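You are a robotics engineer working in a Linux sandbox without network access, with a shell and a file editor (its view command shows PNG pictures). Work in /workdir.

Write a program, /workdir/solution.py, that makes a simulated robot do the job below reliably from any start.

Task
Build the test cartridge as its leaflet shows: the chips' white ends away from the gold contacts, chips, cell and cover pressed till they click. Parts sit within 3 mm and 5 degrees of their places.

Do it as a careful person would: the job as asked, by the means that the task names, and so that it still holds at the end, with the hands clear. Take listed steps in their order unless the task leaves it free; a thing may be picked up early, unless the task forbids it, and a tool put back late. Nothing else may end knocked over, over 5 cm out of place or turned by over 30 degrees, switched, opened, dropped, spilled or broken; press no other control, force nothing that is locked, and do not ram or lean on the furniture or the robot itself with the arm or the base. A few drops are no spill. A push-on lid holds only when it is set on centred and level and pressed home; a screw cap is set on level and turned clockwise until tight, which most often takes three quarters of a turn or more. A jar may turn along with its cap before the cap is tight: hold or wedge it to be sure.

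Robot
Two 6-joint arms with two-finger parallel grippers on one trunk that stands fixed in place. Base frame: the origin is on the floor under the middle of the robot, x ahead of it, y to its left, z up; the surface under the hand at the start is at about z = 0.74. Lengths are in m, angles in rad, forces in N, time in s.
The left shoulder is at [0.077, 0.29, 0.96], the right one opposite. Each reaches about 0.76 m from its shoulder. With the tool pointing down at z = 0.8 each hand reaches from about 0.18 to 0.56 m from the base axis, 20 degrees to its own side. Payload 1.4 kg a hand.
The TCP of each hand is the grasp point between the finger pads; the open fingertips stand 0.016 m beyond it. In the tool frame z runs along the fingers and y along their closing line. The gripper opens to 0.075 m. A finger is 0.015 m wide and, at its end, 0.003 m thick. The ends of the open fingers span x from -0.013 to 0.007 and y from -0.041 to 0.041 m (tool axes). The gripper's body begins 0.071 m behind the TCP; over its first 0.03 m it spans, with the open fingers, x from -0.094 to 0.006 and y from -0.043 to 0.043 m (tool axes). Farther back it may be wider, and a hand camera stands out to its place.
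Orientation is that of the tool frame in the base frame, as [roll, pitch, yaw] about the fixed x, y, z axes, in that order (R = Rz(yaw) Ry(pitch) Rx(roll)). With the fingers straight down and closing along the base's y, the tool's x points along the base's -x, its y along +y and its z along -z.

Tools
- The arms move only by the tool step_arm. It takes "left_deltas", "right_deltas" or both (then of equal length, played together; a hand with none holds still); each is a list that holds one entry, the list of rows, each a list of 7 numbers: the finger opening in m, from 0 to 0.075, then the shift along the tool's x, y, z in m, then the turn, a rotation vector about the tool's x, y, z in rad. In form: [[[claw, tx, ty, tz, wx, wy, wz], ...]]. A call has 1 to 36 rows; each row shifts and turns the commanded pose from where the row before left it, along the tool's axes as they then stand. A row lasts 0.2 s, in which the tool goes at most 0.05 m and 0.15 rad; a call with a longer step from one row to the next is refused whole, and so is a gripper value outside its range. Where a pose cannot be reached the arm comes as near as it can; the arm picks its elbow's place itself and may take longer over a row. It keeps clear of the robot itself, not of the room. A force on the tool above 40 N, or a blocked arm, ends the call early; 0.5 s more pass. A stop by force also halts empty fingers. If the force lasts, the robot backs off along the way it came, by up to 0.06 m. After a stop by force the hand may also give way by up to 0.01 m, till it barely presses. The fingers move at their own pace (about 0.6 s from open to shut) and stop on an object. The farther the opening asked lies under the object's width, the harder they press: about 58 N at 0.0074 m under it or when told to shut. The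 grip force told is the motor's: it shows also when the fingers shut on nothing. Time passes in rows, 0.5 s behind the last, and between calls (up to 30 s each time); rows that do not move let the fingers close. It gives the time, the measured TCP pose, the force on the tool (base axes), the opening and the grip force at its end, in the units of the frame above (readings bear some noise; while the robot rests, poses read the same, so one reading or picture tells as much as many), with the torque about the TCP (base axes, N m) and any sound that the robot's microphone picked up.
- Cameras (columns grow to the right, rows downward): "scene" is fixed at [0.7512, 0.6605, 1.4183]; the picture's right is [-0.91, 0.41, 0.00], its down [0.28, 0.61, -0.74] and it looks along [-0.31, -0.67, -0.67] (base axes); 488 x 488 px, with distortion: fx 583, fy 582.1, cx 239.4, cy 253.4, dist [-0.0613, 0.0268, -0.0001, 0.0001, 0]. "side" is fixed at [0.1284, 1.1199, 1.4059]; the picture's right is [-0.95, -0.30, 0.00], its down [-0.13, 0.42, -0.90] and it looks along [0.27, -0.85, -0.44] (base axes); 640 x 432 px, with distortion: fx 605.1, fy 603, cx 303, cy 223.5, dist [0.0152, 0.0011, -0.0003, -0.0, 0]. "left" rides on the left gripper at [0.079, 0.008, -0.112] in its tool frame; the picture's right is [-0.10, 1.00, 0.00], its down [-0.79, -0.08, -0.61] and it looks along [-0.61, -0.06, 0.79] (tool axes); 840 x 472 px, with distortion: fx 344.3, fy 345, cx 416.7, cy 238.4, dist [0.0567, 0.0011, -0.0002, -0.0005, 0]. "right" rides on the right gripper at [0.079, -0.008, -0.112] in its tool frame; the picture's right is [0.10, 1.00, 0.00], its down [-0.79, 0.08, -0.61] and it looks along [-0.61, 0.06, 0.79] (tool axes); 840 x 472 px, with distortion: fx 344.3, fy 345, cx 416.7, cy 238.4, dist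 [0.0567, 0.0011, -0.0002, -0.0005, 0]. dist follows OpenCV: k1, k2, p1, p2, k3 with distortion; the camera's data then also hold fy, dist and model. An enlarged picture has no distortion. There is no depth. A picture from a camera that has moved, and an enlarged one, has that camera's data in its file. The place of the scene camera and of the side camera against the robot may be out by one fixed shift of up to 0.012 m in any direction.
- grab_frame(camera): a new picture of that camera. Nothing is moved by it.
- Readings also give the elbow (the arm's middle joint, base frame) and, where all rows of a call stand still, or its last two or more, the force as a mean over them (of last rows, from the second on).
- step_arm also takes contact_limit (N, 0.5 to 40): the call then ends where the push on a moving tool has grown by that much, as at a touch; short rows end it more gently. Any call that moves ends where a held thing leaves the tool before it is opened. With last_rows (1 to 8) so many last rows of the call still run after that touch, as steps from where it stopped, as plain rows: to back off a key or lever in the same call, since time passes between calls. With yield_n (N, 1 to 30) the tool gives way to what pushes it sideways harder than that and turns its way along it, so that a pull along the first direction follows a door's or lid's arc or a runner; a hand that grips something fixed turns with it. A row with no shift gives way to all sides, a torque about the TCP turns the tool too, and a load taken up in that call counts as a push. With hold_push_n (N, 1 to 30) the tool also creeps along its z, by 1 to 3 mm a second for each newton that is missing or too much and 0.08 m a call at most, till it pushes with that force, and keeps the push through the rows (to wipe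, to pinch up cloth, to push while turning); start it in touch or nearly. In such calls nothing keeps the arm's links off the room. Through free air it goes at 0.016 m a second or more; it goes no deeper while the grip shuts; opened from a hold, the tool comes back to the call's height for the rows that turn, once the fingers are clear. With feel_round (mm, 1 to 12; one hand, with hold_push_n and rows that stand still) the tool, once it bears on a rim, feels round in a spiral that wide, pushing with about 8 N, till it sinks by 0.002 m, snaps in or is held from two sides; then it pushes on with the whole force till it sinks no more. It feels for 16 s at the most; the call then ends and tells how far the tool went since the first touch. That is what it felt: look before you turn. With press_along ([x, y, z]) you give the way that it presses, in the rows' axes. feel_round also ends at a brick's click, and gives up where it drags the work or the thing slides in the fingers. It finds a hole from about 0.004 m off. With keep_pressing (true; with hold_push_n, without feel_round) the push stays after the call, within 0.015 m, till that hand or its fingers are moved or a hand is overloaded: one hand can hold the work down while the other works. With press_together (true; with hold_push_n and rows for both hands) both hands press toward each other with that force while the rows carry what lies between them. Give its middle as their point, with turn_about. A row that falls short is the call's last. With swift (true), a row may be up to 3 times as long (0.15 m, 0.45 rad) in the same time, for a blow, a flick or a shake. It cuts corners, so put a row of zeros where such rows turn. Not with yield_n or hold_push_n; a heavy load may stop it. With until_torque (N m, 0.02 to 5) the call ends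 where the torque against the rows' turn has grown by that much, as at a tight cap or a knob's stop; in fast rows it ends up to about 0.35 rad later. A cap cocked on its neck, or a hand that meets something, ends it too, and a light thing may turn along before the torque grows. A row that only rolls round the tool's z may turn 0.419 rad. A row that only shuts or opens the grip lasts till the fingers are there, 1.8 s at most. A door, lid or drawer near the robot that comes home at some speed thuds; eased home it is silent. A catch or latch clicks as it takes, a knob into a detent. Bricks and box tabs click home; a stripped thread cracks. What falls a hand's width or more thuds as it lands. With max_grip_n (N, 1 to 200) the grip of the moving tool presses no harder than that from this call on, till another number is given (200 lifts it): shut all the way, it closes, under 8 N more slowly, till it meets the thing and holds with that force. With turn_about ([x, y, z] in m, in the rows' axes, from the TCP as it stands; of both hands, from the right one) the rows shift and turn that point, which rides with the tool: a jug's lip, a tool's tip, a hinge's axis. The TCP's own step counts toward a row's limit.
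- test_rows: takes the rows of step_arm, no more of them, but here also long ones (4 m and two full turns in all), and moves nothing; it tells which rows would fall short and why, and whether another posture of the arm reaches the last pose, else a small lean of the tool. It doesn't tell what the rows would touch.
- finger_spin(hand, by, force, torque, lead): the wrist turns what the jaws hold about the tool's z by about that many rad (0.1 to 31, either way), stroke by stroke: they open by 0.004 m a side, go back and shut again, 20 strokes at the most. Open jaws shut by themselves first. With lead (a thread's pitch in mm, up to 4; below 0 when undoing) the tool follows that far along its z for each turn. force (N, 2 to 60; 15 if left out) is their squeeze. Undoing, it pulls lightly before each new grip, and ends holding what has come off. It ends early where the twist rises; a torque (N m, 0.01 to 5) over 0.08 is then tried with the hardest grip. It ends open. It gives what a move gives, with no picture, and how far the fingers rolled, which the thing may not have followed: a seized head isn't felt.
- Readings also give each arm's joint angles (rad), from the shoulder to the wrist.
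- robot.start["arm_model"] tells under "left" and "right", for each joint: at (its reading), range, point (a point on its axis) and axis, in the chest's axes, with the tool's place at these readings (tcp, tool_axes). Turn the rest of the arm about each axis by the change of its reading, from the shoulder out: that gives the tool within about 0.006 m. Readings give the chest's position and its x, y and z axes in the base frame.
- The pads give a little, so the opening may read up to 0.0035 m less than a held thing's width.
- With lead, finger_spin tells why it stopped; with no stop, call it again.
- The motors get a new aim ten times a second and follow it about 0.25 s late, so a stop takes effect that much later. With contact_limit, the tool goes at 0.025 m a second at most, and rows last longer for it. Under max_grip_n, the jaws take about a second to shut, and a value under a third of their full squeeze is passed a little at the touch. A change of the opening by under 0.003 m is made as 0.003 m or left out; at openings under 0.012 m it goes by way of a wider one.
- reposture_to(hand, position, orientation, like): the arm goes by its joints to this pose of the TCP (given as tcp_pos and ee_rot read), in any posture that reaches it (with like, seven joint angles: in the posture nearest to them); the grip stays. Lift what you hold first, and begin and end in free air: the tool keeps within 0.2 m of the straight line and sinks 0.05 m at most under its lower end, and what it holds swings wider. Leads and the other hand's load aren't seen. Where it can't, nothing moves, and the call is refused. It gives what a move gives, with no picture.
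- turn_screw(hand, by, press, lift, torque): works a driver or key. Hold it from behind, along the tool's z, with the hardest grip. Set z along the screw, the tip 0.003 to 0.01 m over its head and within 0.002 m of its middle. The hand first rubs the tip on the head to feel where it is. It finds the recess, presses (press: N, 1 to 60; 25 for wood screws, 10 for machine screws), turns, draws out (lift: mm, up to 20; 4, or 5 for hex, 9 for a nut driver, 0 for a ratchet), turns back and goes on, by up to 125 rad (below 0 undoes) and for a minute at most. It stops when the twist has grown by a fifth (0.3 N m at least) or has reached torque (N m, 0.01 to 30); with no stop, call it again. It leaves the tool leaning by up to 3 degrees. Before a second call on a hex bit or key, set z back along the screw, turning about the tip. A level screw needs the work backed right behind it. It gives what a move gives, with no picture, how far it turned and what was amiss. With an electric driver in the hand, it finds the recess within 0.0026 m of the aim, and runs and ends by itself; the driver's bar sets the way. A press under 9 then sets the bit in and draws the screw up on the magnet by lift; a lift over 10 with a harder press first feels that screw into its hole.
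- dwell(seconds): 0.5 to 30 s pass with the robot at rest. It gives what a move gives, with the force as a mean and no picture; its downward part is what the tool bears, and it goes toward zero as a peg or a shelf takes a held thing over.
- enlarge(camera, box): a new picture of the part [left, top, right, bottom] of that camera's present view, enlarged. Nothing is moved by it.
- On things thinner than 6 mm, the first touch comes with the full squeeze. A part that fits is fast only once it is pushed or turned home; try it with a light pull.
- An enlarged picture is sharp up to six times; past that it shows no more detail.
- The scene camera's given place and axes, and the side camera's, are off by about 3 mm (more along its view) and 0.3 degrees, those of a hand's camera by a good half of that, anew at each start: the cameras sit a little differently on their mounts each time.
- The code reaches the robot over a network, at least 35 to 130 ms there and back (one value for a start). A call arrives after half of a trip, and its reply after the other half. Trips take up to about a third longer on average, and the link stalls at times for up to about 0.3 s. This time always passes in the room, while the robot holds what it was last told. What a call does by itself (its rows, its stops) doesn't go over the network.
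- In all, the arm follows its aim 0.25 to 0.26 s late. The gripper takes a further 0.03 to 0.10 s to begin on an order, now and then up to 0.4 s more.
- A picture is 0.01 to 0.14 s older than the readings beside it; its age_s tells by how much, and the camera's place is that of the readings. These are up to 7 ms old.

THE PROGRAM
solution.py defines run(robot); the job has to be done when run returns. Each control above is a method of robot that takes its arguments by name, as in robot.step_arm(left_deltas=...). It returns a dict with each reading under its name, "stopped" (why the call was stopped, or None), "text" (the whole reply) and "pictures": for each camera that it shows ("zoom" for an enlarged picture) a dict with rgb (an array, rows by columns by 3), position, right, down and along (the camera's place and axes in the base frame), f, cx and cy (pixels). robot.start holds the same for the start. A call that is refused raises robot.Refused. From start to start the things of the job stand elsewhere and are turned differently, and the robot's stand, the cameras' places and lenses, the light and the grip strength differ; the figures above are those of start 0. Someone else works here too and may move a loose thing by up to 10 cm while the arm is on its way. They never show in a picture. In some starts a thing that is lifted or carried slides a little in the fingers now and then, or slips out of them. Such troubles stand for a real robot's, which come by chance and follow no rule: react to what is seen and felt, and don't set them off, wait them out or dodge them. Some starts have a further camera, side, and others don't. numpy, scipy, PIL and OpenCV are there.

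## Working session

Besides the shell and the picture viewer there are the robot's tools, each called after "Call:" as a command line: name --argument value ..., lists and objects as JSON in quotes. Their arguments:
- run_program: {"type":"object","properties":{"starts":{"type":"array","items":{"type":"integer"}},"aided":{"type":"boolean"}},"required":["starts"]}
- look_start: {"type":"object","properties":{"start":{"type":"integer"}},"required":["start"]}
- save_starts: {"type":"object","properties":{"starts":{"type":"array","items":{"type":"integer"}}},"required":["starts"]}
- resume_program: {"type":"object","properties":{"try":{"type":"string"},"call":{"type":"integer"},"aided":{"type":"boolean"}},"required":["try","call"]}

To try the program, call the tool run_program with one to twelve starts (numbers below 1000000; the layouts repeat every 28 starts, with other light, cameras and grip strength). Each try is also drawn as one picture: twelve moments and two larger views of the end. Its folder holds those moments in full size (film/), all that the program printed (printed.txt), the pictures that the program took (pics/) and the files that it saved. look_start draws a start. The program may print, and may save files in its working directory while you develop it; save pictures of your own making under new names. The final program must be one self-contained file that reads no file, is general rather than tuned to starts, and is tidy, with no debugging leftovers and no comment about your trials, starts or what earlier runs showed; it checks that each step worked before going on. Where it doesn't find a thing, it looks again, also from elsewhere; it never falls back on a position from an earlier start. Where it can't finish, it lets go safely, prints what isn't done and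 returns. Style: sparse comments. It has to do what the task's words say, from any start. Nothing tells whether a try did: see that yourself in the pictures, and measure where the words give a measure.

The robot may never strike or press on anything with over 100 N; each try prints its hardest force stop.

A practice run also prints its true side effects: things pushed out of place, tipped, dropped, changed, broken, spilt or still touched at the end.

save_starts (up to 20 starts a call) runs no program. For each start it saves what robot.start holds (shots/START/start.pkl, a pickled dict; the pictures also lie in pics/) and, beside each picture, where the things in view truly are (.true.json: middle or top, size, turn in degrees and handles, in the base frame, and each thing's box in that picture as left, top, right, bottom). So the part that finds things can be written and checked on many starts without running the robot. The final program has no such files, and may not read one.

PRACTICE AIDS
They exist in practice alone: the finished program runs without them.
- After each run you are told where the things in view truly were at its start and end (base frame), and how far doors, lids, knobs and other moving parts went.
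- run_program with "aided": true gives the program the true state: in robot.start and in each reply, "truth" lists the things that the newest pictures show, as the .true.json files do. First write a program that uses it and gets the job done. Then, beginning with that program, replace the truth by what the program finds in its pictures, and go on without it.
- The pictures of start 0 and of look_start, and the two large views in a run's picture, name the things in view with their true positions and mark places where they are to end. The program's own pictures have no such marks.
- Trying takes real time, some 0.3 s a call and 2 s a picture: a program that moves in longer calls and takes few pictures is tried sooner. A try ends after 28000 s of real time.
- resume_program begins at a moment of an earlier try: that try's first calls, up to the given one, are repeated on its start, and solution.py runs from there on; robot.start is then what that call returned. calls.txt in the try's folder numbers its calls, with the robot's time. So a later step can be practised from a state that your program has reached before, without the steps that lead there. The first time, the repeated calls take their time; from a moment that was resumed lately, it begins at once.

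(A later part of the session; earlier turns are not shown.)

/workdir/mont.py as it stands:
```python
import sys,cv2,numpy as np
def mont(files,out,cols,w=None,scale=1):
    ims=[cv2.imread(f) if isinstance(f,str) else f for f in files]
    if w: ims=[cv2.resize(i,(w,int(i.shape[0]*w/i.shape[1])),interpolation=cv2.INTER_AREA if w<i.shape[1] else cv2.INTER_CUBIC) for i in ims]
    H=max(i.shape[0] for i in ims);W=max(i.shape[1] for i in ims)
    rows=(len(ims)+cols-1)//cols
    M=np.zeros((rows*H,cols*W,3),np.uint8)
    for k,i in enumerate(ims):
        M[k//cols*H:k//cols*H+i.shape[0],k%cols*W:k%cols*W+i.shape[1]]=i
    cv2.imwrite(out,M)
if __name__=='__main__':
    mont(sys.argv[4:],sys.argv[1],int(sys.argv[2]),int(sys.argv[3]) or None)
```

Call:
run_program --starts '[4]'

```text
start 4: the program ran to its end; ended at 1 s after 10 calls; force stops 0; side effects: none; picture: runs/004_start4/film.png
truly, at the start (base frame, m): cartridge board middle [0.573, 0.205, 0.767], turned -90.0 degrees; program chip middle [0.568, 0.289, 0.756], turned 103.0 degrees; picture chip middle [0.436, 0.122, 0.756], turned -99.0 degrees; memory chip middle [0.435, 0.204, 0.756], turned -121.0 degrees; logic chip middle [0.48, -0.105, 0.763], turned -90.0 degrees; coin cell middle [0.48, -0.175, 0.763], turned -90.0 degrees; cartridge cover middle [0.601, -0.135, 0.761], turned 76.0 degrees
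truly, at the end (base frame, m): cartridge board middle [0.573, 0.205, 0.767], turned -90.0 degrees; program chip middle [0.568, 0.289, 0.756], turned 103.0 degrees; picture chip middle [0.436, 0.122, 0.756], turned -99.0 degrees; memory chip middle [0.435, 0.204, 0.756], turned -121.0 degrees; logic chip middle [0.48, -0.105, 0.763], turned -90.0 degrees; coin cell middle [0.48, -0.175, 0.763], turned -90.0 degrees; cartridge cover middle [0.601, -0.135, 0.761], turned 76.0 degrees
```

```bash
cd /workdir; python3 mont.py view/a.png 3 640 runs/004_start4/pics/00[1-9]_zoom.png;  python3 mont.py view/b.png 3 640 runs/003_start0/pics/00[1-6]_zoom.png
```

```text
(no output)
```

View /workdir/view/a.png

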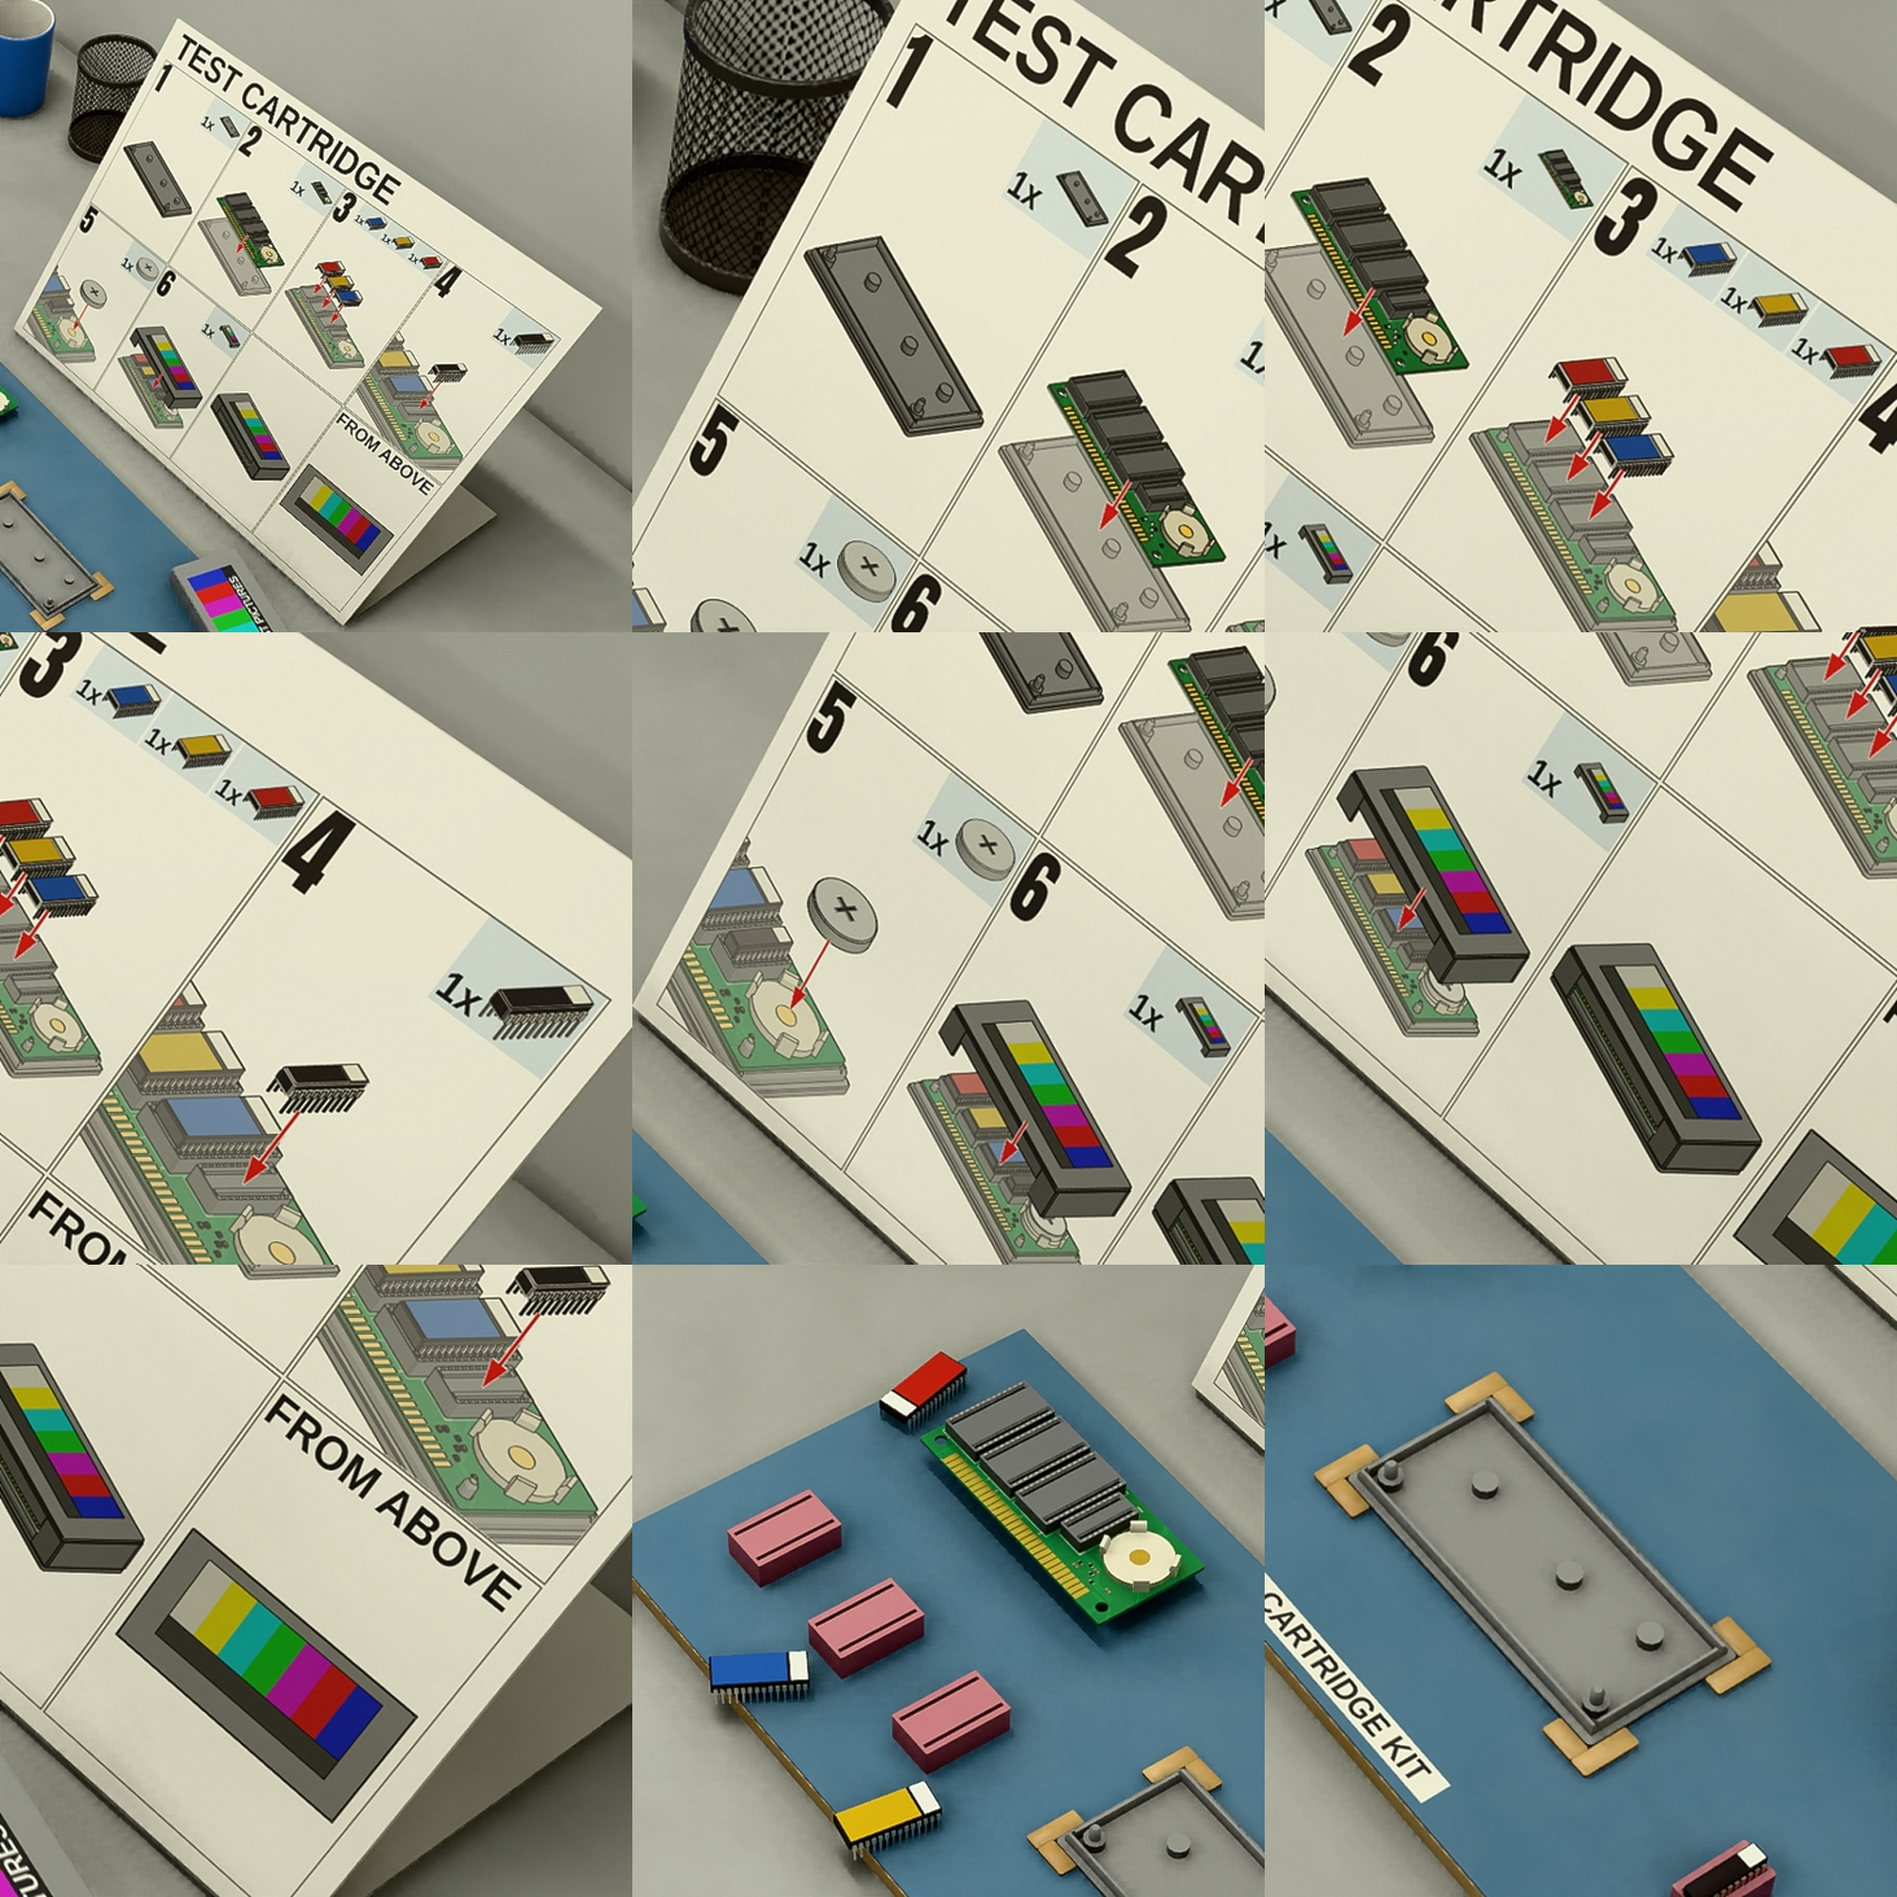

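View /workdir/view/b.png

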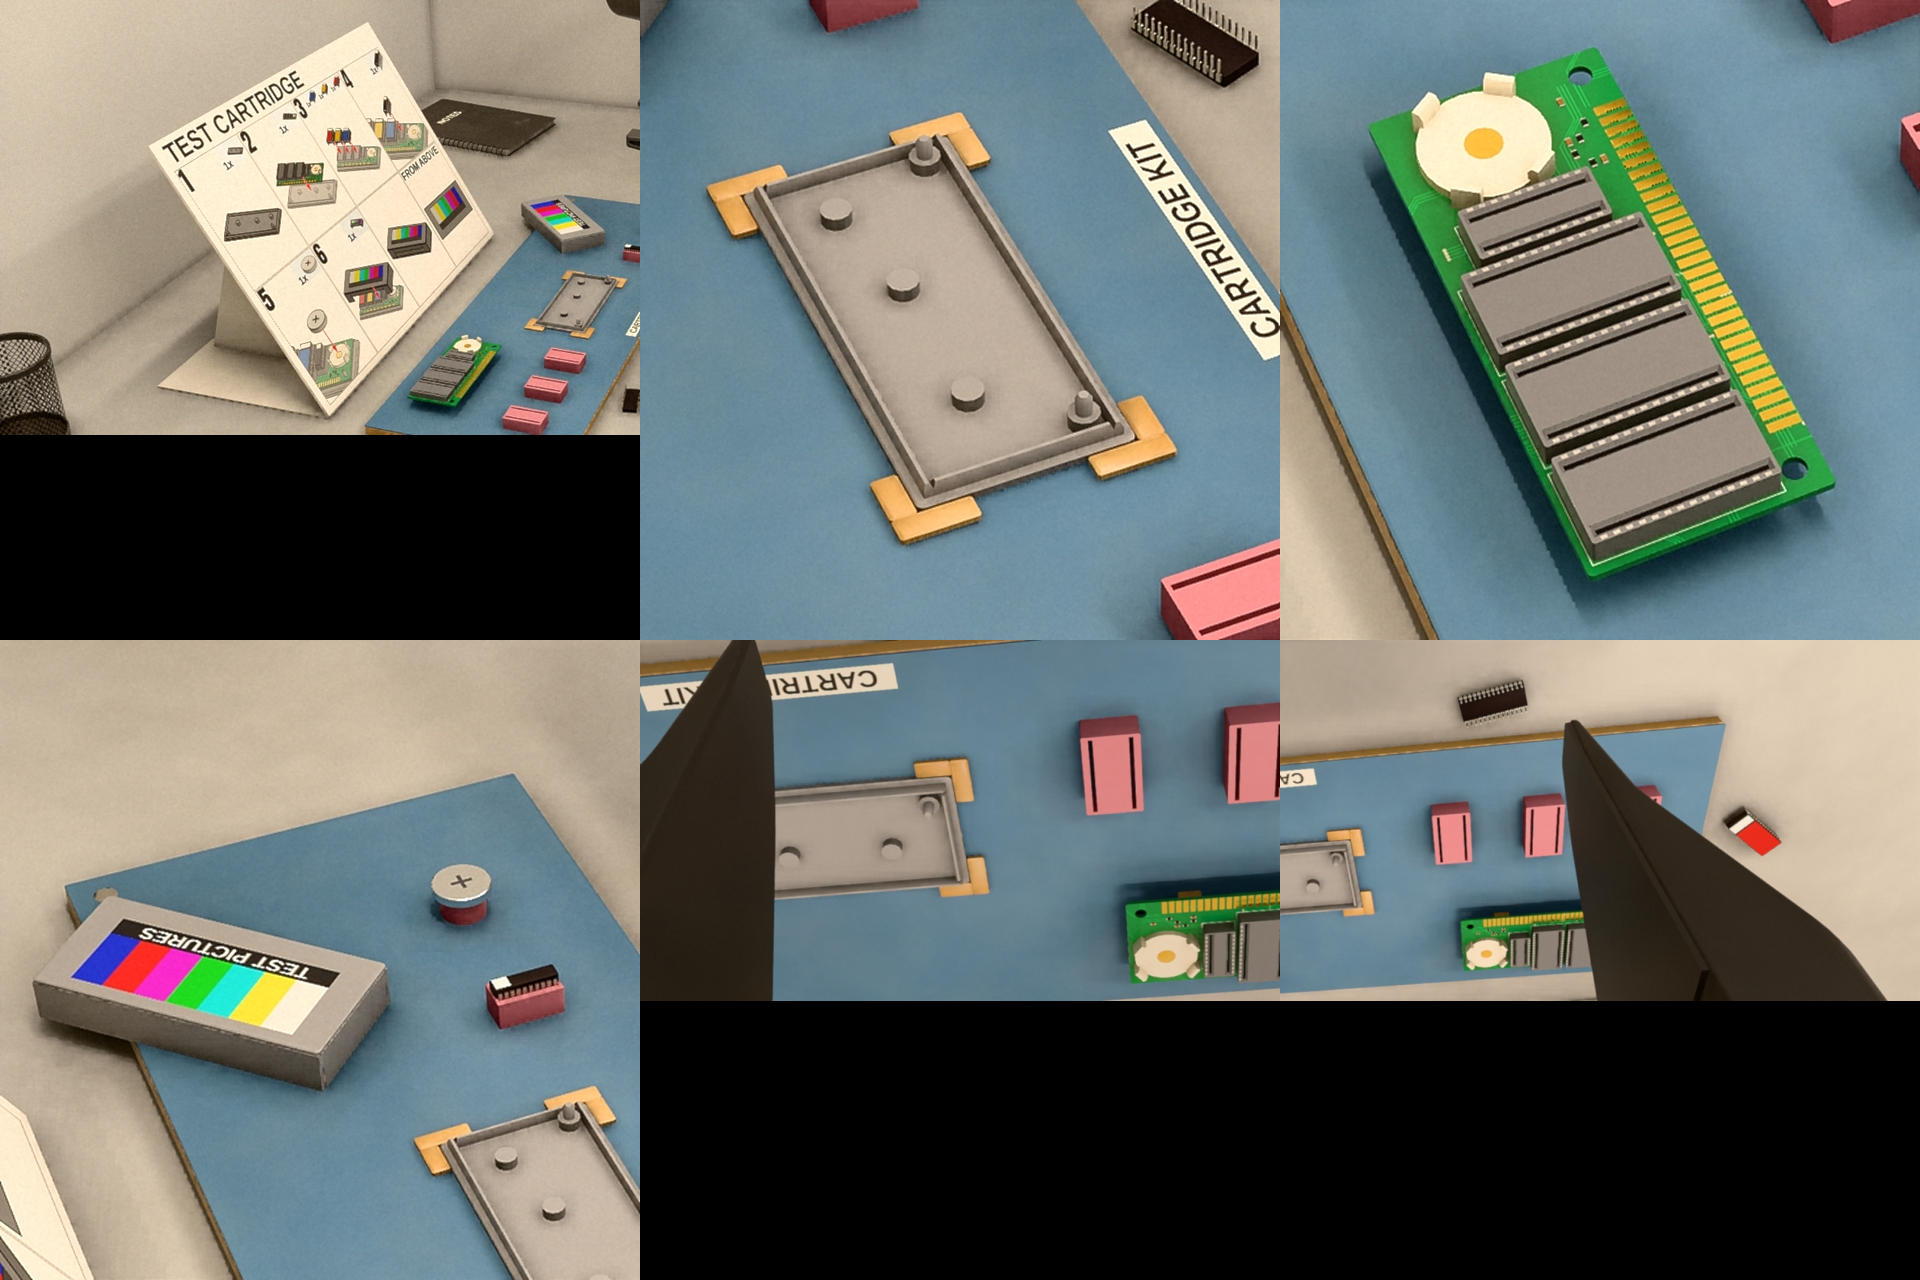

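```bash
cd /workdir
python3 - <<'E'
import pickle,numpy as np
from scipy.spatial.transform import Rotation as Rot
np.set_printoptions(precision=4,suppress=True,linewidth=150)
def fk(m,q):
    T=np.eye(4)
    for i in range(7):
        a=np.array(m['axis'][i]);
        if not a.any(): continue
        a/=np.linalg.norm(a);p=np.array(m['point'][i])
        R=Rot.from_rotvec(a*(q[i]-m['at'][i])).as_matrix()
        S=np.eye(4);S[:3,:3]=R;S[:3,3]=p-R@p
        T=T@S
    M=np.eye(4);M[:3,:3]=np.array(m['tool_axes']).T;M[:3,3]=m['tcp']
    return T@M
for s in [0,1,3,5,7,9]:
    d=pickle.load(open(f'shots/{s}/start.pkl','rb'))
    for h in ['left','right']:
        m=d['arm_model'][h]
        T=fk(m,[0,0,0,np.pi/2,np.pi/2,np.pi/2,0])
        print(s,h,T[:3,3],T[:3,:3].ravel(), d['chest position'], d[h+'_ee_rot'])
    print({k:(v['f'],v['cx'],v['cy'],v['rgb'].shape) for k,v in d['pictures'].items()})
    for h in ['left','right']:
        p=d['pictures'][h];R=Rot.from_euler('xyz',d[h+'_ee_rot']).as_matrix()
        print(h,R.T@(p['position']-d[h+'_tcp_pos']),R.T@p['along'],R.T@p['right'])
E
```

```text
0 left [0.2809 0.3    0.0837] [-1.      0.0001 -0.      0.0001  1.     -0.      0.     -0.     -1.    ] [0.0003, -0.0002, 0.9602] [-3.136, 0.0, 3.14]
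0 right [ 0.281  -0.3     0.0837] [-1.      0.0001 -0.0001  0.0001  1.     -0.0001  0.0001 -0.0001 -1.    ] [0.0003, -0.0002, 0.9602] [3.138, 0.001, -3.14]
{'scene': (583.0, 239.4, 253.4, (488, 488, 3)), 'right': (344.3, 416.7, 238.4, (472, 840, 3)), 'left': (344.3, 416.7, 238.4, (472, 840, 3)), 'side': (605.1, 303.0, 223.5, (432, 640, 3))}
left [ 0.0782  0.0089 -0.1128] [-0.6093 -0.0604  0.7907] [-0.0982  0.9952  0.0002]
right [ 0.0785 -0.0077 -0.1127] [-0.6098  0.0599  0.7903] [ 0.0974  0.9953 -0.0003]
1 left [0.2811 0.2999 0.0837] [-1.     -0.     -0.0001 -0.      1.      0.      0.0001  0.     -1.    ] [-0.0001, 0.0001, 0.96] [-3.138, -0.002, 3.14]
1 right [ 0.281  -0.3     0.0837] [-1.      0.0001  0.      0.0001  1.     -0.0001 -0.0001 -0.0001 -1.    ] [-0.0001, 0.0001, 0.96] [-3.131, 0.0, 3.138]
{'scene': (544.6, 239.4, 253.4, (488, 488, 3)), 'right': (344.3, 416.7, 238.4, (472, 840, 3)), 'left': (344.3, 416.7, 238.4, (472, 840, 3)), 'side': (605.1, 303.0, 223.5, (432, 640, 3))}
left [ 0.079   0.007  -0.1127] [-0.6093 -0.0603  0.7907] [-0.0987  0.9952 -0.0002]
right [ 0.0794 -0.008  -0.1125] [-0.6083  0.059   0.7914] [0.0966 0.9953 0.0001]
3 left [0.281  0.3    0.0838] [-1.      0.      0.0001  0.      1.     -0.0001 -0.0001 -0.0001 -1.    ] [0.0001, -0.0002, 0.9601] [3.131, 0.0, -3.14]
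3 right [ 0.281  -0.3     0.0837] [-1.     -0.0001  0.     -0.0001  1.     -0.     -0.0001 -0.     -1.    ] [0.0001, -0.0002, 0.9601] [-3.131, 0.0, 3.138]
{'scene': (625.2, 239.4, 253.4, (488, 488, 3)), 'right': (344.3, 416.7, 238.4, (472, 840, 3)), 'left': (344.3, 416.7, 238.4, (472, 840, 3)), 'side': (605.1, 303.0, 223.5, (432, 640, 3))}
left [ 0.0794  0.0091 -0.1128] [-0.6101 -0.061   0.79  ] [-0.0981  0.9952  0.0011]
right [ 0.0785 -0.0076 -0.1129] [-0.6091  0.0588  0.7908] [0.0968 0.9953 0.0006]
5 left [0.281  0.3    0.0837] [-1.      0.0002 -0.0001  0.0002  1.      0.0001  0.0002  0.0001 -1.    ] [-0.0001, 0.0, 0.9599] [3.134, 0.0, -3.14]
5 right [ 0.2809 -0.3     0.0837] [-1.     -0.0002 -0.0001 -0.0001  1.      0.      0.0002 -0.0001 -1.    ] [-0.0001, 0.0, 0.9599] [-3.135, -0.003, 3.14]
{'scene': (580.3, 239.4, 253.4, (488, 488, 3)), 'right': (344.3, 416.7, 238.4, (472, 840, 3)), 'left': (344.3, 416.7, 238.4, (472, 840, 3)), 'side': (605.1, 303.0, 223.5, (432, 640, 3))}
left [ 0.0787  0.0065 -0.1128] [-0.608  -0.0606  0.7916] [-0.0963  0.9954  0.0023]
right [ 0.0793 -0.0078 -0.1128] [-0.6076  0.0584  0.792 ] [0.0983 0.9951 0.002 ]
7 left [0.281  0.3    0.0837] [-1.      0.     -0.0001  0.      1.      0.      0.0002  0.     -1.    ] [-0.0001, -0.0, 0.96] [3.133, 0.0, -3.138]
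7 right [ 0.281  -0.3     0.0837] [-1.     -0.0001 -0.     -0.0001  1.     -0.0001 -0.     -0.0001 -1.    ] [-0.0001, -0.0, 0.96] [-3.131, 0.0, 3.138]
{'scene': (577.5, 239.4, 253.4, (488, 488, 3)), 'right': (344.3, 416.7, 238.4, (472, 840, 3)), 'left': (344.3, 416.7, 238.4, (472, 840, 3)), 'side': (605.1, 303.0, 223.5, (432, 640, 3))}
left [ 0.0792  0.0093 -0.1129] [-0.6097 -0.061   0.7903] [-0.0986  0.9951  0.0008]
right [ 0.0785 -0.0076 -0.1124] [-0.6099  0.0602  0.7902] [ 0.0977  0.9952 -0.0003]
9 left [0.281  0.3    0.0837] [-1.     -0.     -0.0001 -0.      1.      0.      0.0001  0.     -1.    ] [0.0, -0.0, 0.9601] [3.136, -0.004, -3.14]
9 right [ 0.2811 -0.3     0.0838] [-1.      0.0001  0.0001  0.0001  1.      0.0001 -0.0001  0.0001 -1.    ] [0.0, -0.0, 0.9601] [-3.135, -0.004, 3.14]
{'scene': (511.3, 239.4, 253.4, (488, 488, 3)), 'right': (344.3, 416.7, 238.4, (472, 840, 3)), 'left': (344.3, 416.7, 238.4, (472, 840, 3)), 'side': (605.1, 303.0, 223.5, (432, 640, 3))}
left [ 0.0784  0.007  -0.1129] [-0.6098 -0.0594  0.7904] [-0.0982  0.9952 -0.0009]
right [ 0.0794 -0.0079 -0.1122] [-0.6094  0.0597  0.7906] [ 0.0973  0.9953 -0.0002]
```

```bash
cd /workdir; python3 - <<'E'
import pickle,numpy as np
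from scipy.spatial.transform import Rotation as Rot
np.set_printoptions(precision=5,suppress=True,linewidth=150)
for h in ['left','right']:
  P=[];A=[]
  for s in range(40):
    d=pickle.load(open(f'shots/{s}/start.pkl','rb'))
    m=d['arm_model'][h];q=[0,0,0,np.pi/2,np.pi/2,np.pi/2,0]
    T=np.eye(4);pp=[];aa=[]
    for i in range(7):
        a=np.array(m['axis'][i]);
        if not a.any(): continue
        a/=np.linalg.norm(a);p=np.array(m['point'][i])
        pp.append(T[:3,:3]@p+T[:3,3]);aa.append(T[:3,:3]@a)
        R=Rot.from_rotvec(a*(q[i]-m['at'][i])).as_matrix()
        S=np.eye(4);S[:3,:3]=R;S[:3,3]=p-R@p
        T=T@S
    pp.append(T[:3,:3]@m['tcp']+T[:3,3])
    P.append(pp);A.append(aa)
  print(np.mean(P,0),np.mean(A,0).round(3),sep='\n')
import cv2
for h in ['left','right']:
  ims=[]
  for s in range(12):
    im=cv2.imread(f'shots/{s}/pics/000_{h}.png')
    ims.append(cv2.resize(im[170:230,295:535],None,fx=3,fy=3,interpolation=cv2.INTER_CUBIC))
  from mont import mont
  mont(ims,f'view/{h}.png',2)
E
```

```text
[[ 0.06     0.3     -0.0409 ]
 [ 0.08001  0.29998 -0.     ]
 [ 0.08     0.29997  0.26399]
 [ 0.325    0.29998  0.32399]
 [ 0.36451  0.3      0.24999]
 [ 0.325    0.3      0.21469]
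 [ 0.28101  0.3      0.0837 ]]
[[ 0.  0. -1.]
 [ 0.  1.  0.]
 [ 0.  1. -0.]
 [ 0.  1. -0.]
 [ 1. -0. -0.]
 [ 0. -0.  1.]]
[[ 0.06    -0.3     -0.0409 ]
 [ 0.07999 -0.29998 -0.     ]
 [ 0.08    -0.29996  0.264  ]
 [ 0.325   -0.29998  0.324  ]
 [ 0.36451 -0.3      0.25   ]
 [ 0.325   -0.30001  0.2147 ]
 [ 0.281   -0.3      0.0837 ]]
[[ 0.  0.  1.]
 [-0.  1.  0.]
 [-0.  1.  0.]
 [-0.  1.  0.]
 [-1. -0. -0.]
 [ 0.  0. -1.]]
```

View /workdir/view/left.png

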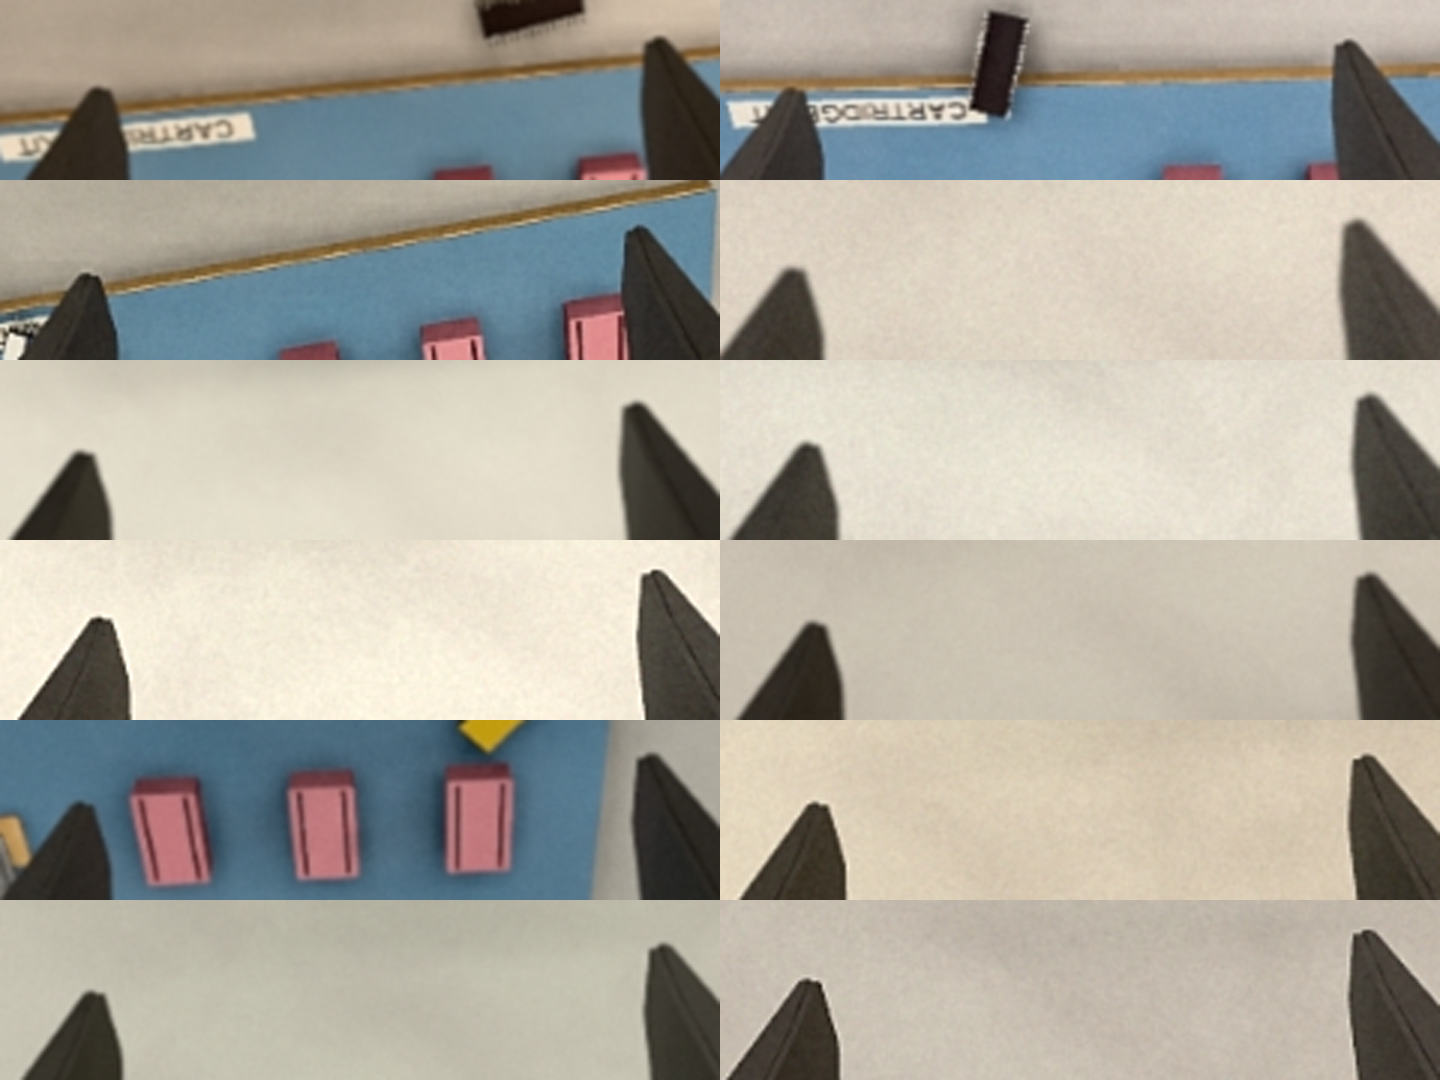

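```bash
cd /workdir; mkdir -p dev; cat > dev/base.py <<'E'
import numpy as np, cv2, pickle
from scipy.spatial.transform import Rotation as Rot
np.set_printoptions(precision=4,suppress=True,linewidth=160)
def pose(R=None,p=(0,0,0)):
    T=np.eye(4)
    if R is not None: T[:3,:3]=R
    T[:3,3]=p
    return T
def rv(v): return cv2.Rodrigues(np.asarray(v,float))[0]
def log(R): return Rot.from_matrix(R[:3,:3]).as_rotvec()
def Rx(a): return rv([a,0,0])
def Ry(a): return rv([0,a,0])
def Rz(a): return rv([0,0,a])
def inv(T): return pose(T[:3,:3].T,-T[:3,:3].T@T[:3,3])
def app(T,P): return np.asarray(P)@T[:3,:3].T+T[:3,3]
D=np.pi/180
DOWN=np.diag([-1.,1,-1])
def tool(p,yaw=0,lean=0,roll=0):
    "lean>0: fingers point away from the camera side (outward when yaw=0)"
    return pose(Rz(yaw*D)@DOWN@Ry(-lean*D)@Rx(roll*D),p)
SGN={'left':1,'right':-1}
LO=np.array([-2.583,-1.536,0.035,-1.536,0.035,-2.059]);HI=np.array([3.019,2.059,3.054,1.536,3.107,2.059])
Q0=np.array([0,0,np.pi/2,np.pi/2,np.pi/2,0])
def fk(h,q,links=False):
    s=SGN[h]
    pts=np.array([[.06,.3*s,.96],[.08,.3*s,.96],[.08,.3*s,1.224],[.325,.3*s,1.284],[.325,.3*s,1.21],[.325,.3*s,1.21]])
    ax=np.array([[0,0,-s],[0,1,0],[0,1,0],[0,1,0],[s,0,0],[0,0,s]],float)
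    T=np.eye(4);P=[];A=[]
    for p,a,d in zip(pts,ax,np.asarray(q)-Q0):
        P.append(app(T,p));A.append(T[:3,:3]@a)
        R=rv(a*d);T=T@pose(R,p-R@p)
    T=T@pose(DOWN,[.281,.3*s,1.0437])
    return (T,np.array(P),np.array(A)) if links else T
def ik(h,T):
    s=SGN[h];R=T[:3,:3]
    W=T[:3,3]-.044*R[:,0]-.1663*R[:,2]-[.06,.3*s,.96]
    a=np.arctan2(W[1],W[0]);L=Rz(-a)@R
    pitch=np.arctan2(-L[0,2],-L[2,2])
    side=np.arcsin(np.clip(L[1,2],-1,1))
    M=Rx(-side)@Ry(-pitch)@L@DOWN
    spin=np.arctan2(M[1,0],M[0,0])
    r=np.hypot(W[0],W[1])-.02+.074*np.sin(pitch);z=W[2]+.074*np.cos(pitch)
    l1,l2=.264,np.hypot(.245,.06);d=np.hypot(r,z)
    c=(d*d-l1*l1-l2*l2)/(2*l1*l2)
    if abs(c)>1: return None
    e=np.arccos(c)
    q2=np.arctan2(r,z)-np.arctan2(l2*np.sin(e),l1+l2*np.cos(e))
    q3=e+np.arctan2(.06,.245)
    q4=pitch-q2-q3+np.pi
    return np.array([-s*a,q2,q3,q4,np.pi/2+s*side,s*spin])
def margin(q): return -1 if q is None else min((q-LO).min(),(HI-q).min())
class Cam:
    def __init__(s,p):
        s.rgb=p['rgb'];s.f=p['f'];s.fy=p.get('fy',p['f']);s.cx=p['cx'];s.cy=p['cy'];s.dist=p.get('dist')
        R=np.array([p['right'],p['down'],p['along']]).T
        U,_,V=np.linalg.svd(R);s.T=pose(U@V,p['position'])
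class Bot:
    def __init__(s,robot):
        s.robot=robot;s.r=robot.start;s.log=[]
        s.cmd={h:s.read(h) for h in SGN};s.claw={h:.075 for h in SGN}
    def read(s,h): return pose(Rot.from_euler('xyz',s.r[h+'_ee_rot']).as_matrix(),s.r[h+'_tcp_pos'])
    def q(s,h): return np.delete(s.r[h+'_joint angles'],2)
    def rows(s,h,poses,claw=None,**kw):
        if claw is not None: s.claw[h]=claw
        rows=[];c=s.cmd[h]
        for T in poses:
            d=inv(c)@T;rows.append([s.claw[h],*map(float,d[:3,3]),*map(float,log(d))]);c=T
        for i in range(0,len(rows),36):
            s.r=s.robot.step_arm(**{h+'_deltas':[rows[i:i+36]]},**kw)
            if s.r['stopped']: print('stopped',s.r['stopped'])
        s.cmd[h]=c
        s.log.append(dict(kind='move',h=h,cmd=c,read=s.read(h),q=s.q(h),r={k:v for k,v in s.r.items() if k!='pictures'}))
    def line(s,A,B,v=.03,w=.1):
        r=log(A[:3,:3].T@B[:3,:3]);d=B[:3,3]-A[:3,3]
        n=max(1,int(np.ceil(max(np.linalg.norm(d)/v,np.linalg.norm(r)/w))))
        return [pose(A[:3,:3]@rv(r*k/n),A[:3,3]+d*k/n) for k in range(1,n+1)]
    def move(s,h,T,claw=None,v=.03,w=.1,still=1,**kw):
        s.rows(h,s.line(s.cmd[h],T,v,w)+[T]*still,claw,**kw)
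        e=inv(T)@s.read(h)
        print(h,'t',s.r['time_s'],'cmd',T[:3,3],'err mm',((s.read(h)-T)[:3,3]*1e3).round(1),'deg',(log(e)/D).round(2),'dq',None if ik(h,T) is None else ((s.q(h)-ik(h,T))*1e3).round(0),'F',s.r[h+'_wrist_force'],'w',s.r[h+'_gripper_width'])
    def pic(s,cam,box=None,tag=''):
        r=s.robot.grab_frame(camera=cam) if box is None else s.robot.enlarge(camera=cam,box=[float(b) for b in box])
        p=list(r['pictures'].values())[0]
        s.log.append(dict(kind='pic',cam=cam,box=box,tag=tag,p=p,read={h:s.read(h) for h in SGN},q={h:s.q(h) for h in SGN},w={h:s.r[h+'_gripper_width'] for h in SGN}))
        return Cam(p)
    def save(s): pickle.dump(s.log,open('log.pkl','wb'))
if __name__=='__main__':
    g=np.random.default_rng(0)
    for h in SGN:
        for i in range(3):
            q=g.uniform([-1,0,.5,-1,.5,-2],[1,1,2,1.5,2.5,2]);print(q-ik(h,fk(h,q)))
    print(fk('left',[0.538, 0.267, 1.583, 1.29, 1.566, 0.534]),fk('right',[0.494, 0.194, 1.674, 1.271, 1.567, 0.492]))
    print(tool([0,0,0],0,20))
    for T in [tool([.3,.0,.95],-90,80),tool([.51,.02,.8],0,25),tool([.51,.02,.8],-90,25),tool([.573,.205,.8],-90,25),tool([.573,.205,.8],0,25)]: print(ik('left',T))
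E
python3 dev/base.py
cat > solution.py <<'E'
import sys,os; sys.path.insert(0,'/workdir/dev')
from base import *
def run(robot):
    print(os.getcwd())
    b=Bot(robot)
    b.move('right',tool([.30,-.25,.96]))
    for i,T in enumerate([tool([.45,.2,.86],0,0),tool([.55,.205,.82],0,15),tool([.56,.205,.81],-90,20),tool([.5,.03,.82],-90,20),tool([.48,.03,.82],0,20),tool([.42,.173,.79],0,0),tool([.42,.173,.79],-80,0),tool([.5,.334,.79],0,0),tool([.5,.334,.79],-60,15)]):
        b.move('left',T)
        b.pic('left',tag=f'v{i}')
        b.pic('left',[280,110,560,267],tag=f'v{i}')
    b.save()
E
```

```text
[ 0.     -0.      0.     -6.2832 -0.     -0.    ]
[ 0. -0.  0. -0. -0.  0.]
[-0. -0.  0.  0. -0.  0.]
[ 0. -0.  0. -0.  0.  0.]
[-0. -0.  0. -0.  0. -0.]
[-0.  0.  0. -0. -0. -0.]
[[-1.      0.004  -0.0011  0.3094]
 [ 0.004   1.     -0.0049  0.1242]
 [ 0.0011 -0.0049 -1.      0.9646]
 [ 0.      0.      0.      1.    ]] [[-1.     -0.002   0.0005  0.3004]
 [-0.002   1.      0.0046 -0.1462]
 [-0.0005  0.0046 -1.      0.9643]
 [ 0.      0.      0.      1.    ]]
[[-0.9397  0.      0.342   0.    ]
 [ 0.      1.      0.      0.    ]
 [-0.342   0.     -0.9397  0.    ]
 [ 0.      0.      0.      1.    ]]
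[ 0.54    0.0404  2.5515 -0.6908  0.5648 -0.282 ]
[0.5884 0.96   1.145  0.6666 1.8076 0.5439]
[ 0.5064  1.0614  0.938   0.9198  1.1922 -1.0216]
[ 0.1253  1.1557  0.7476  1.18    1.1381 -1.4327]
[0.1944 0.8905 1.283  0.539  1.6525 0.1766]
```

Call:
run_program --starts '[0]'

```text
start 0: the program ran to its end; ended at 30 s after 28 calls; force stops 0; side effects: none; picture: runs/005_start0/film.png
truly, at the start (base frame, m): cartridge board middle [0.573, 0.205, 0.767], turned -90.0 degrees; program chip middle [0.508, 0.334, 0.745], turned 136.0 degrees; picture chip middle [0.398, -0.062, 0.745], turned -159.0 degrees; memory chip middle [0.401, 0.173, 0.745], turned 10.0 degrees; logic chip middle [0.48, -0.105, 0.763], turned -90.0 degrees; coin cell middle [0.48, -0.175, 0.763], turned -90.0 degrees; cartridge cover middle [0.591, -0.155, 0.761], turned -45.0 degrees; cartridge bottom shell middle [0.51, 0.02, 0.757], turned -90.0 degrees; cartridge kit board middle [0.525, 0.02, 0.751], turned -90.0 degrees
truly, at the end (base frame, m): cartridge board middle [0.573, 0.205, 0.767], turned -90.0 degrees; program chip middle [0.508, 0.334, 0.745], turned 136.0 degrees; picture chip middle [0.398, -0.062, 0.745], turned -159.0 degrees; memory chip middle [0.401, 0.173, 0.745], turned 10.0 degrees; logic chip middle [0.48, -0.105, 0.763], turned -90.0 degrees; coin cell middle [0.48, -0.175, 0.763], turned -90.0 degrees; cartridge cover middle [0.591, -0.155, 0.761], turned -45.0 degrees; cartridge kit board middle [0.525, 0.02, 0.751], turned -90.0 degrees; cartridge bottom shell middle [0.51, 0.02, 0.757], turned -90.0 degrees; cartridge leaflet middle [0.767, 0.081, 0.873], turned -89.0 degrees; mug middle [0.87, 0.54, 0.787], turned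 130.0 degrees; pen pot middle [0.92, 0.41, 0.789], turned 90.0 degrees
/workdir/runs/005_start0
right t 1.6 cmd [ 0.3  -0.25  0.96] err mm [-0.6 -0.3 -0.6] deg [-0.02  0.17  0.09] dq [-1.  1.  2.  0.  0.  1.] F [-0.8, -0.7, -1.4] w 0.0749
left t 3.8 cmd [0.45 0.2  0.86] err mm [-0.1 -0.7  0.3] deg [-0.02 -0.17 -0.09] dq [ 3. -3.  5. -4.  0.  4.] F [-7.5, 1.5, -0.2] w 0.0749
left t 5.7 cmd [0.55  0.205 0.82 ] err mm [-0.3 -0.8  1.2] deg [ 0.04  0.1  -0.2 ] dq [ 0.  0. -4.  7. -2.  5.] F [-5.4, 0.4, 0.4] w 0.0749
left t 10.0 cmd [0.56  0.205 0.81 ] err mm [-0.2  0.8 -0.1] deg [ 0.05  0.12 -0.12] dq [-1. -1.  2. -1.  1.  0.] F [2.6, 0.0, 0.1] w 0.0749
left t 12.4 cmd [0.5  0.03 0.82] err mm [ 0.3 -0.5 -0.7] deg [ 0.   -0.4   0.26] dq [-0. -2.  5. -7. -6. -6.] F [-4.2, 1.7, -0.8] w 0.0749
left t 16.7 cmd [0.48 0.03 0.82] err mm [-0.2 -0.8  0. ] deg [0.28 0.   0.19] dq [ 1.  0.  0. -1. -4. -3.] F [1.0, -0.1, 0.4] w 0.0749
left t 19.0 cmd [0.42  0.173 0.79 ] err mm [-0.7  0.7  0.1] deg [-0.09 -0.11 -0.32] dq [-1. -4.  7. -4.  2.  4.] F [2.9, -1.6, -1.6] w 0.0749
left t 22.8 cmd [0.42  0.173 0.79 ] err mm [-0.2  0.5 -1.8] deg [ 0.21  0.17 -0.27] dq [-1.  7. -4.  1.  2.  6.] F [1.9, -0.5, -1.1] w 0.0749
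left t 26.7 cmd [0.5   0.334 0.79 ] err mm [0.7 0.2 0.3] deg [-0.09 -0.4   0.21] dq [ 0. -5.  9. -9.  2. -3.] F [1.5, 0.5, 1.1] w 0.0749
left t 30.0 cmd [0.5   0.334 0.79 ] err mm [-0.9 -0.3 -0.9] deg [-0.26  0.22 -0.2 ] dq [ 1. -4.  9. -9.  4.  5.] F [3.4, -0.1, -0.9] w 0.0749
```

```bash
cd /workdir; ls runs/005_start0/pics | head -50 | tr '\n' ' '; python3 mont.py view/a.png 3 660 runs/005_start0/pics/0{01,03,05,07,09,11,13,15,17}_left.png runs/005_start0/pics/0{02,04,06,08,10,12,14,16,18}_zoom.png
```

```text
000_left.json 000_left.png 000_right.json 000_right.png 000_scene.json 000_scene.png 000_side.json 000_side.png 003_left.json 003_left.png 004_zoom.json 004_zoom.png 007_left.json 007_left.png 008_zoom.json 008_zoom.png 010_left.json 010_left.png 011_zoom.json 011_zoom.png 014_left.json 014_left.png 015_zoom.json 015_zoom.png 017_left.json 017_left.png 018_zoom.json 018_zoom.png 021_left.json 021_left.png 022_zoom.json 022_zoom.png 024_left.json 024_left.png 025_zoom.json 025_zoom.png 028_left.json 028_left.png 029_zoom.json 029_zoom.png 031_left.json 031_left.png 032_zoom.json 032_zoom.png [ WARN:0@0.005] global loadsave.cpp:275 findDecoder imread_('runs/005_start0/pics/001_left.png'): can't open/read file: check file path/integrity
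[ WARN:0@0.015] global loadsave.cpp:275 findDecoder imread_('runs/005_start0/pics/005_left.png'): can't open/read file: check file path/integrity
[ WARN:0@0.025] global loadsave.cpp:275 findDecoder imread_('runs/005_start0/pics/009_left.png'): can't open/read file: check file path/integrity
[ WARN:0@0.025] global loadsave.cpp:275 findDecoder imread_('runs/005_start0/pics/011_left.png'): can't open/read file: check file path/integrity
[ WARN:0@0.025] global loadsave.cpp:275 findDecoder imread_('runs/005_start0/pics/013_left.png'): can't open/read file: check file path/integrity
[ WARN:0@0.025] global loadsave.cpp:275 findDecoder imread_('runs/005_start0/pics/015_left.png'): can't open/read file: check file path/integrity
[ WARN:0@0.034] global loadsave.cpp:275 findDecoder imread_('runs/005_start0/pics/002_zoom.png'): can't open/read file: check file path/integrity
[ WARN:0@0.043] global loadsave.cpp:275 findDecoder imread_('runs/005_start0/pics/006_zoom.png'): can't open/read file: check file path/integrity
[ WARN:0@0.052] global loadsave.cpp:275 findDecoder imread_('runs/005_start0/pics/010_zoom.png'): can't open/read file: check file path/integrity
[ WARN:0@0.052] global loadsave.cpp:275 findDecoder imread_('runs/005_start0/pics/012_zoom.png'): can't open/read file: check file path/integrity
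[ WARN:0@0.052] global loadsave.cpp:275 findDecoder imread_('runs/005_start0/pics/014_zoom.png'): can't open/read file: check file path/integrity
[ WARN:0@0.052] global loadsave.cpp:275 findDecoder imread_('runs/005_start0/pics/016_zoom.png'): can't open/read file: check file path/integrity
Traceback (most recent call last):
  File "/workdir/mont.py", line 12, in <module>
    mont(sys.argv[4:],sys.argv[1],int(sys.argv[2]),int(sys.argv[3]) or None)
    ~~~~^^^^^^^^^^^^^^^^^^^^^^^^^^^^^^^^^^^^^^^^^^^^^^^^^^^^^^^^^^^^^^^^^^^^
  File "/workdir/mont.py", line 4, in mont
    if w: ims=[cv2.resize(i,(w,int(i.shape[0]*w/i.shape[1])),interpolation=cv2.INTER_AREA if w<i.shape[1] else cv2.INTER_CUBIC) for i in ims]
                                   ^^^^^^^
AttributeError: 'NoneType' object has no attribute 'shape'
```

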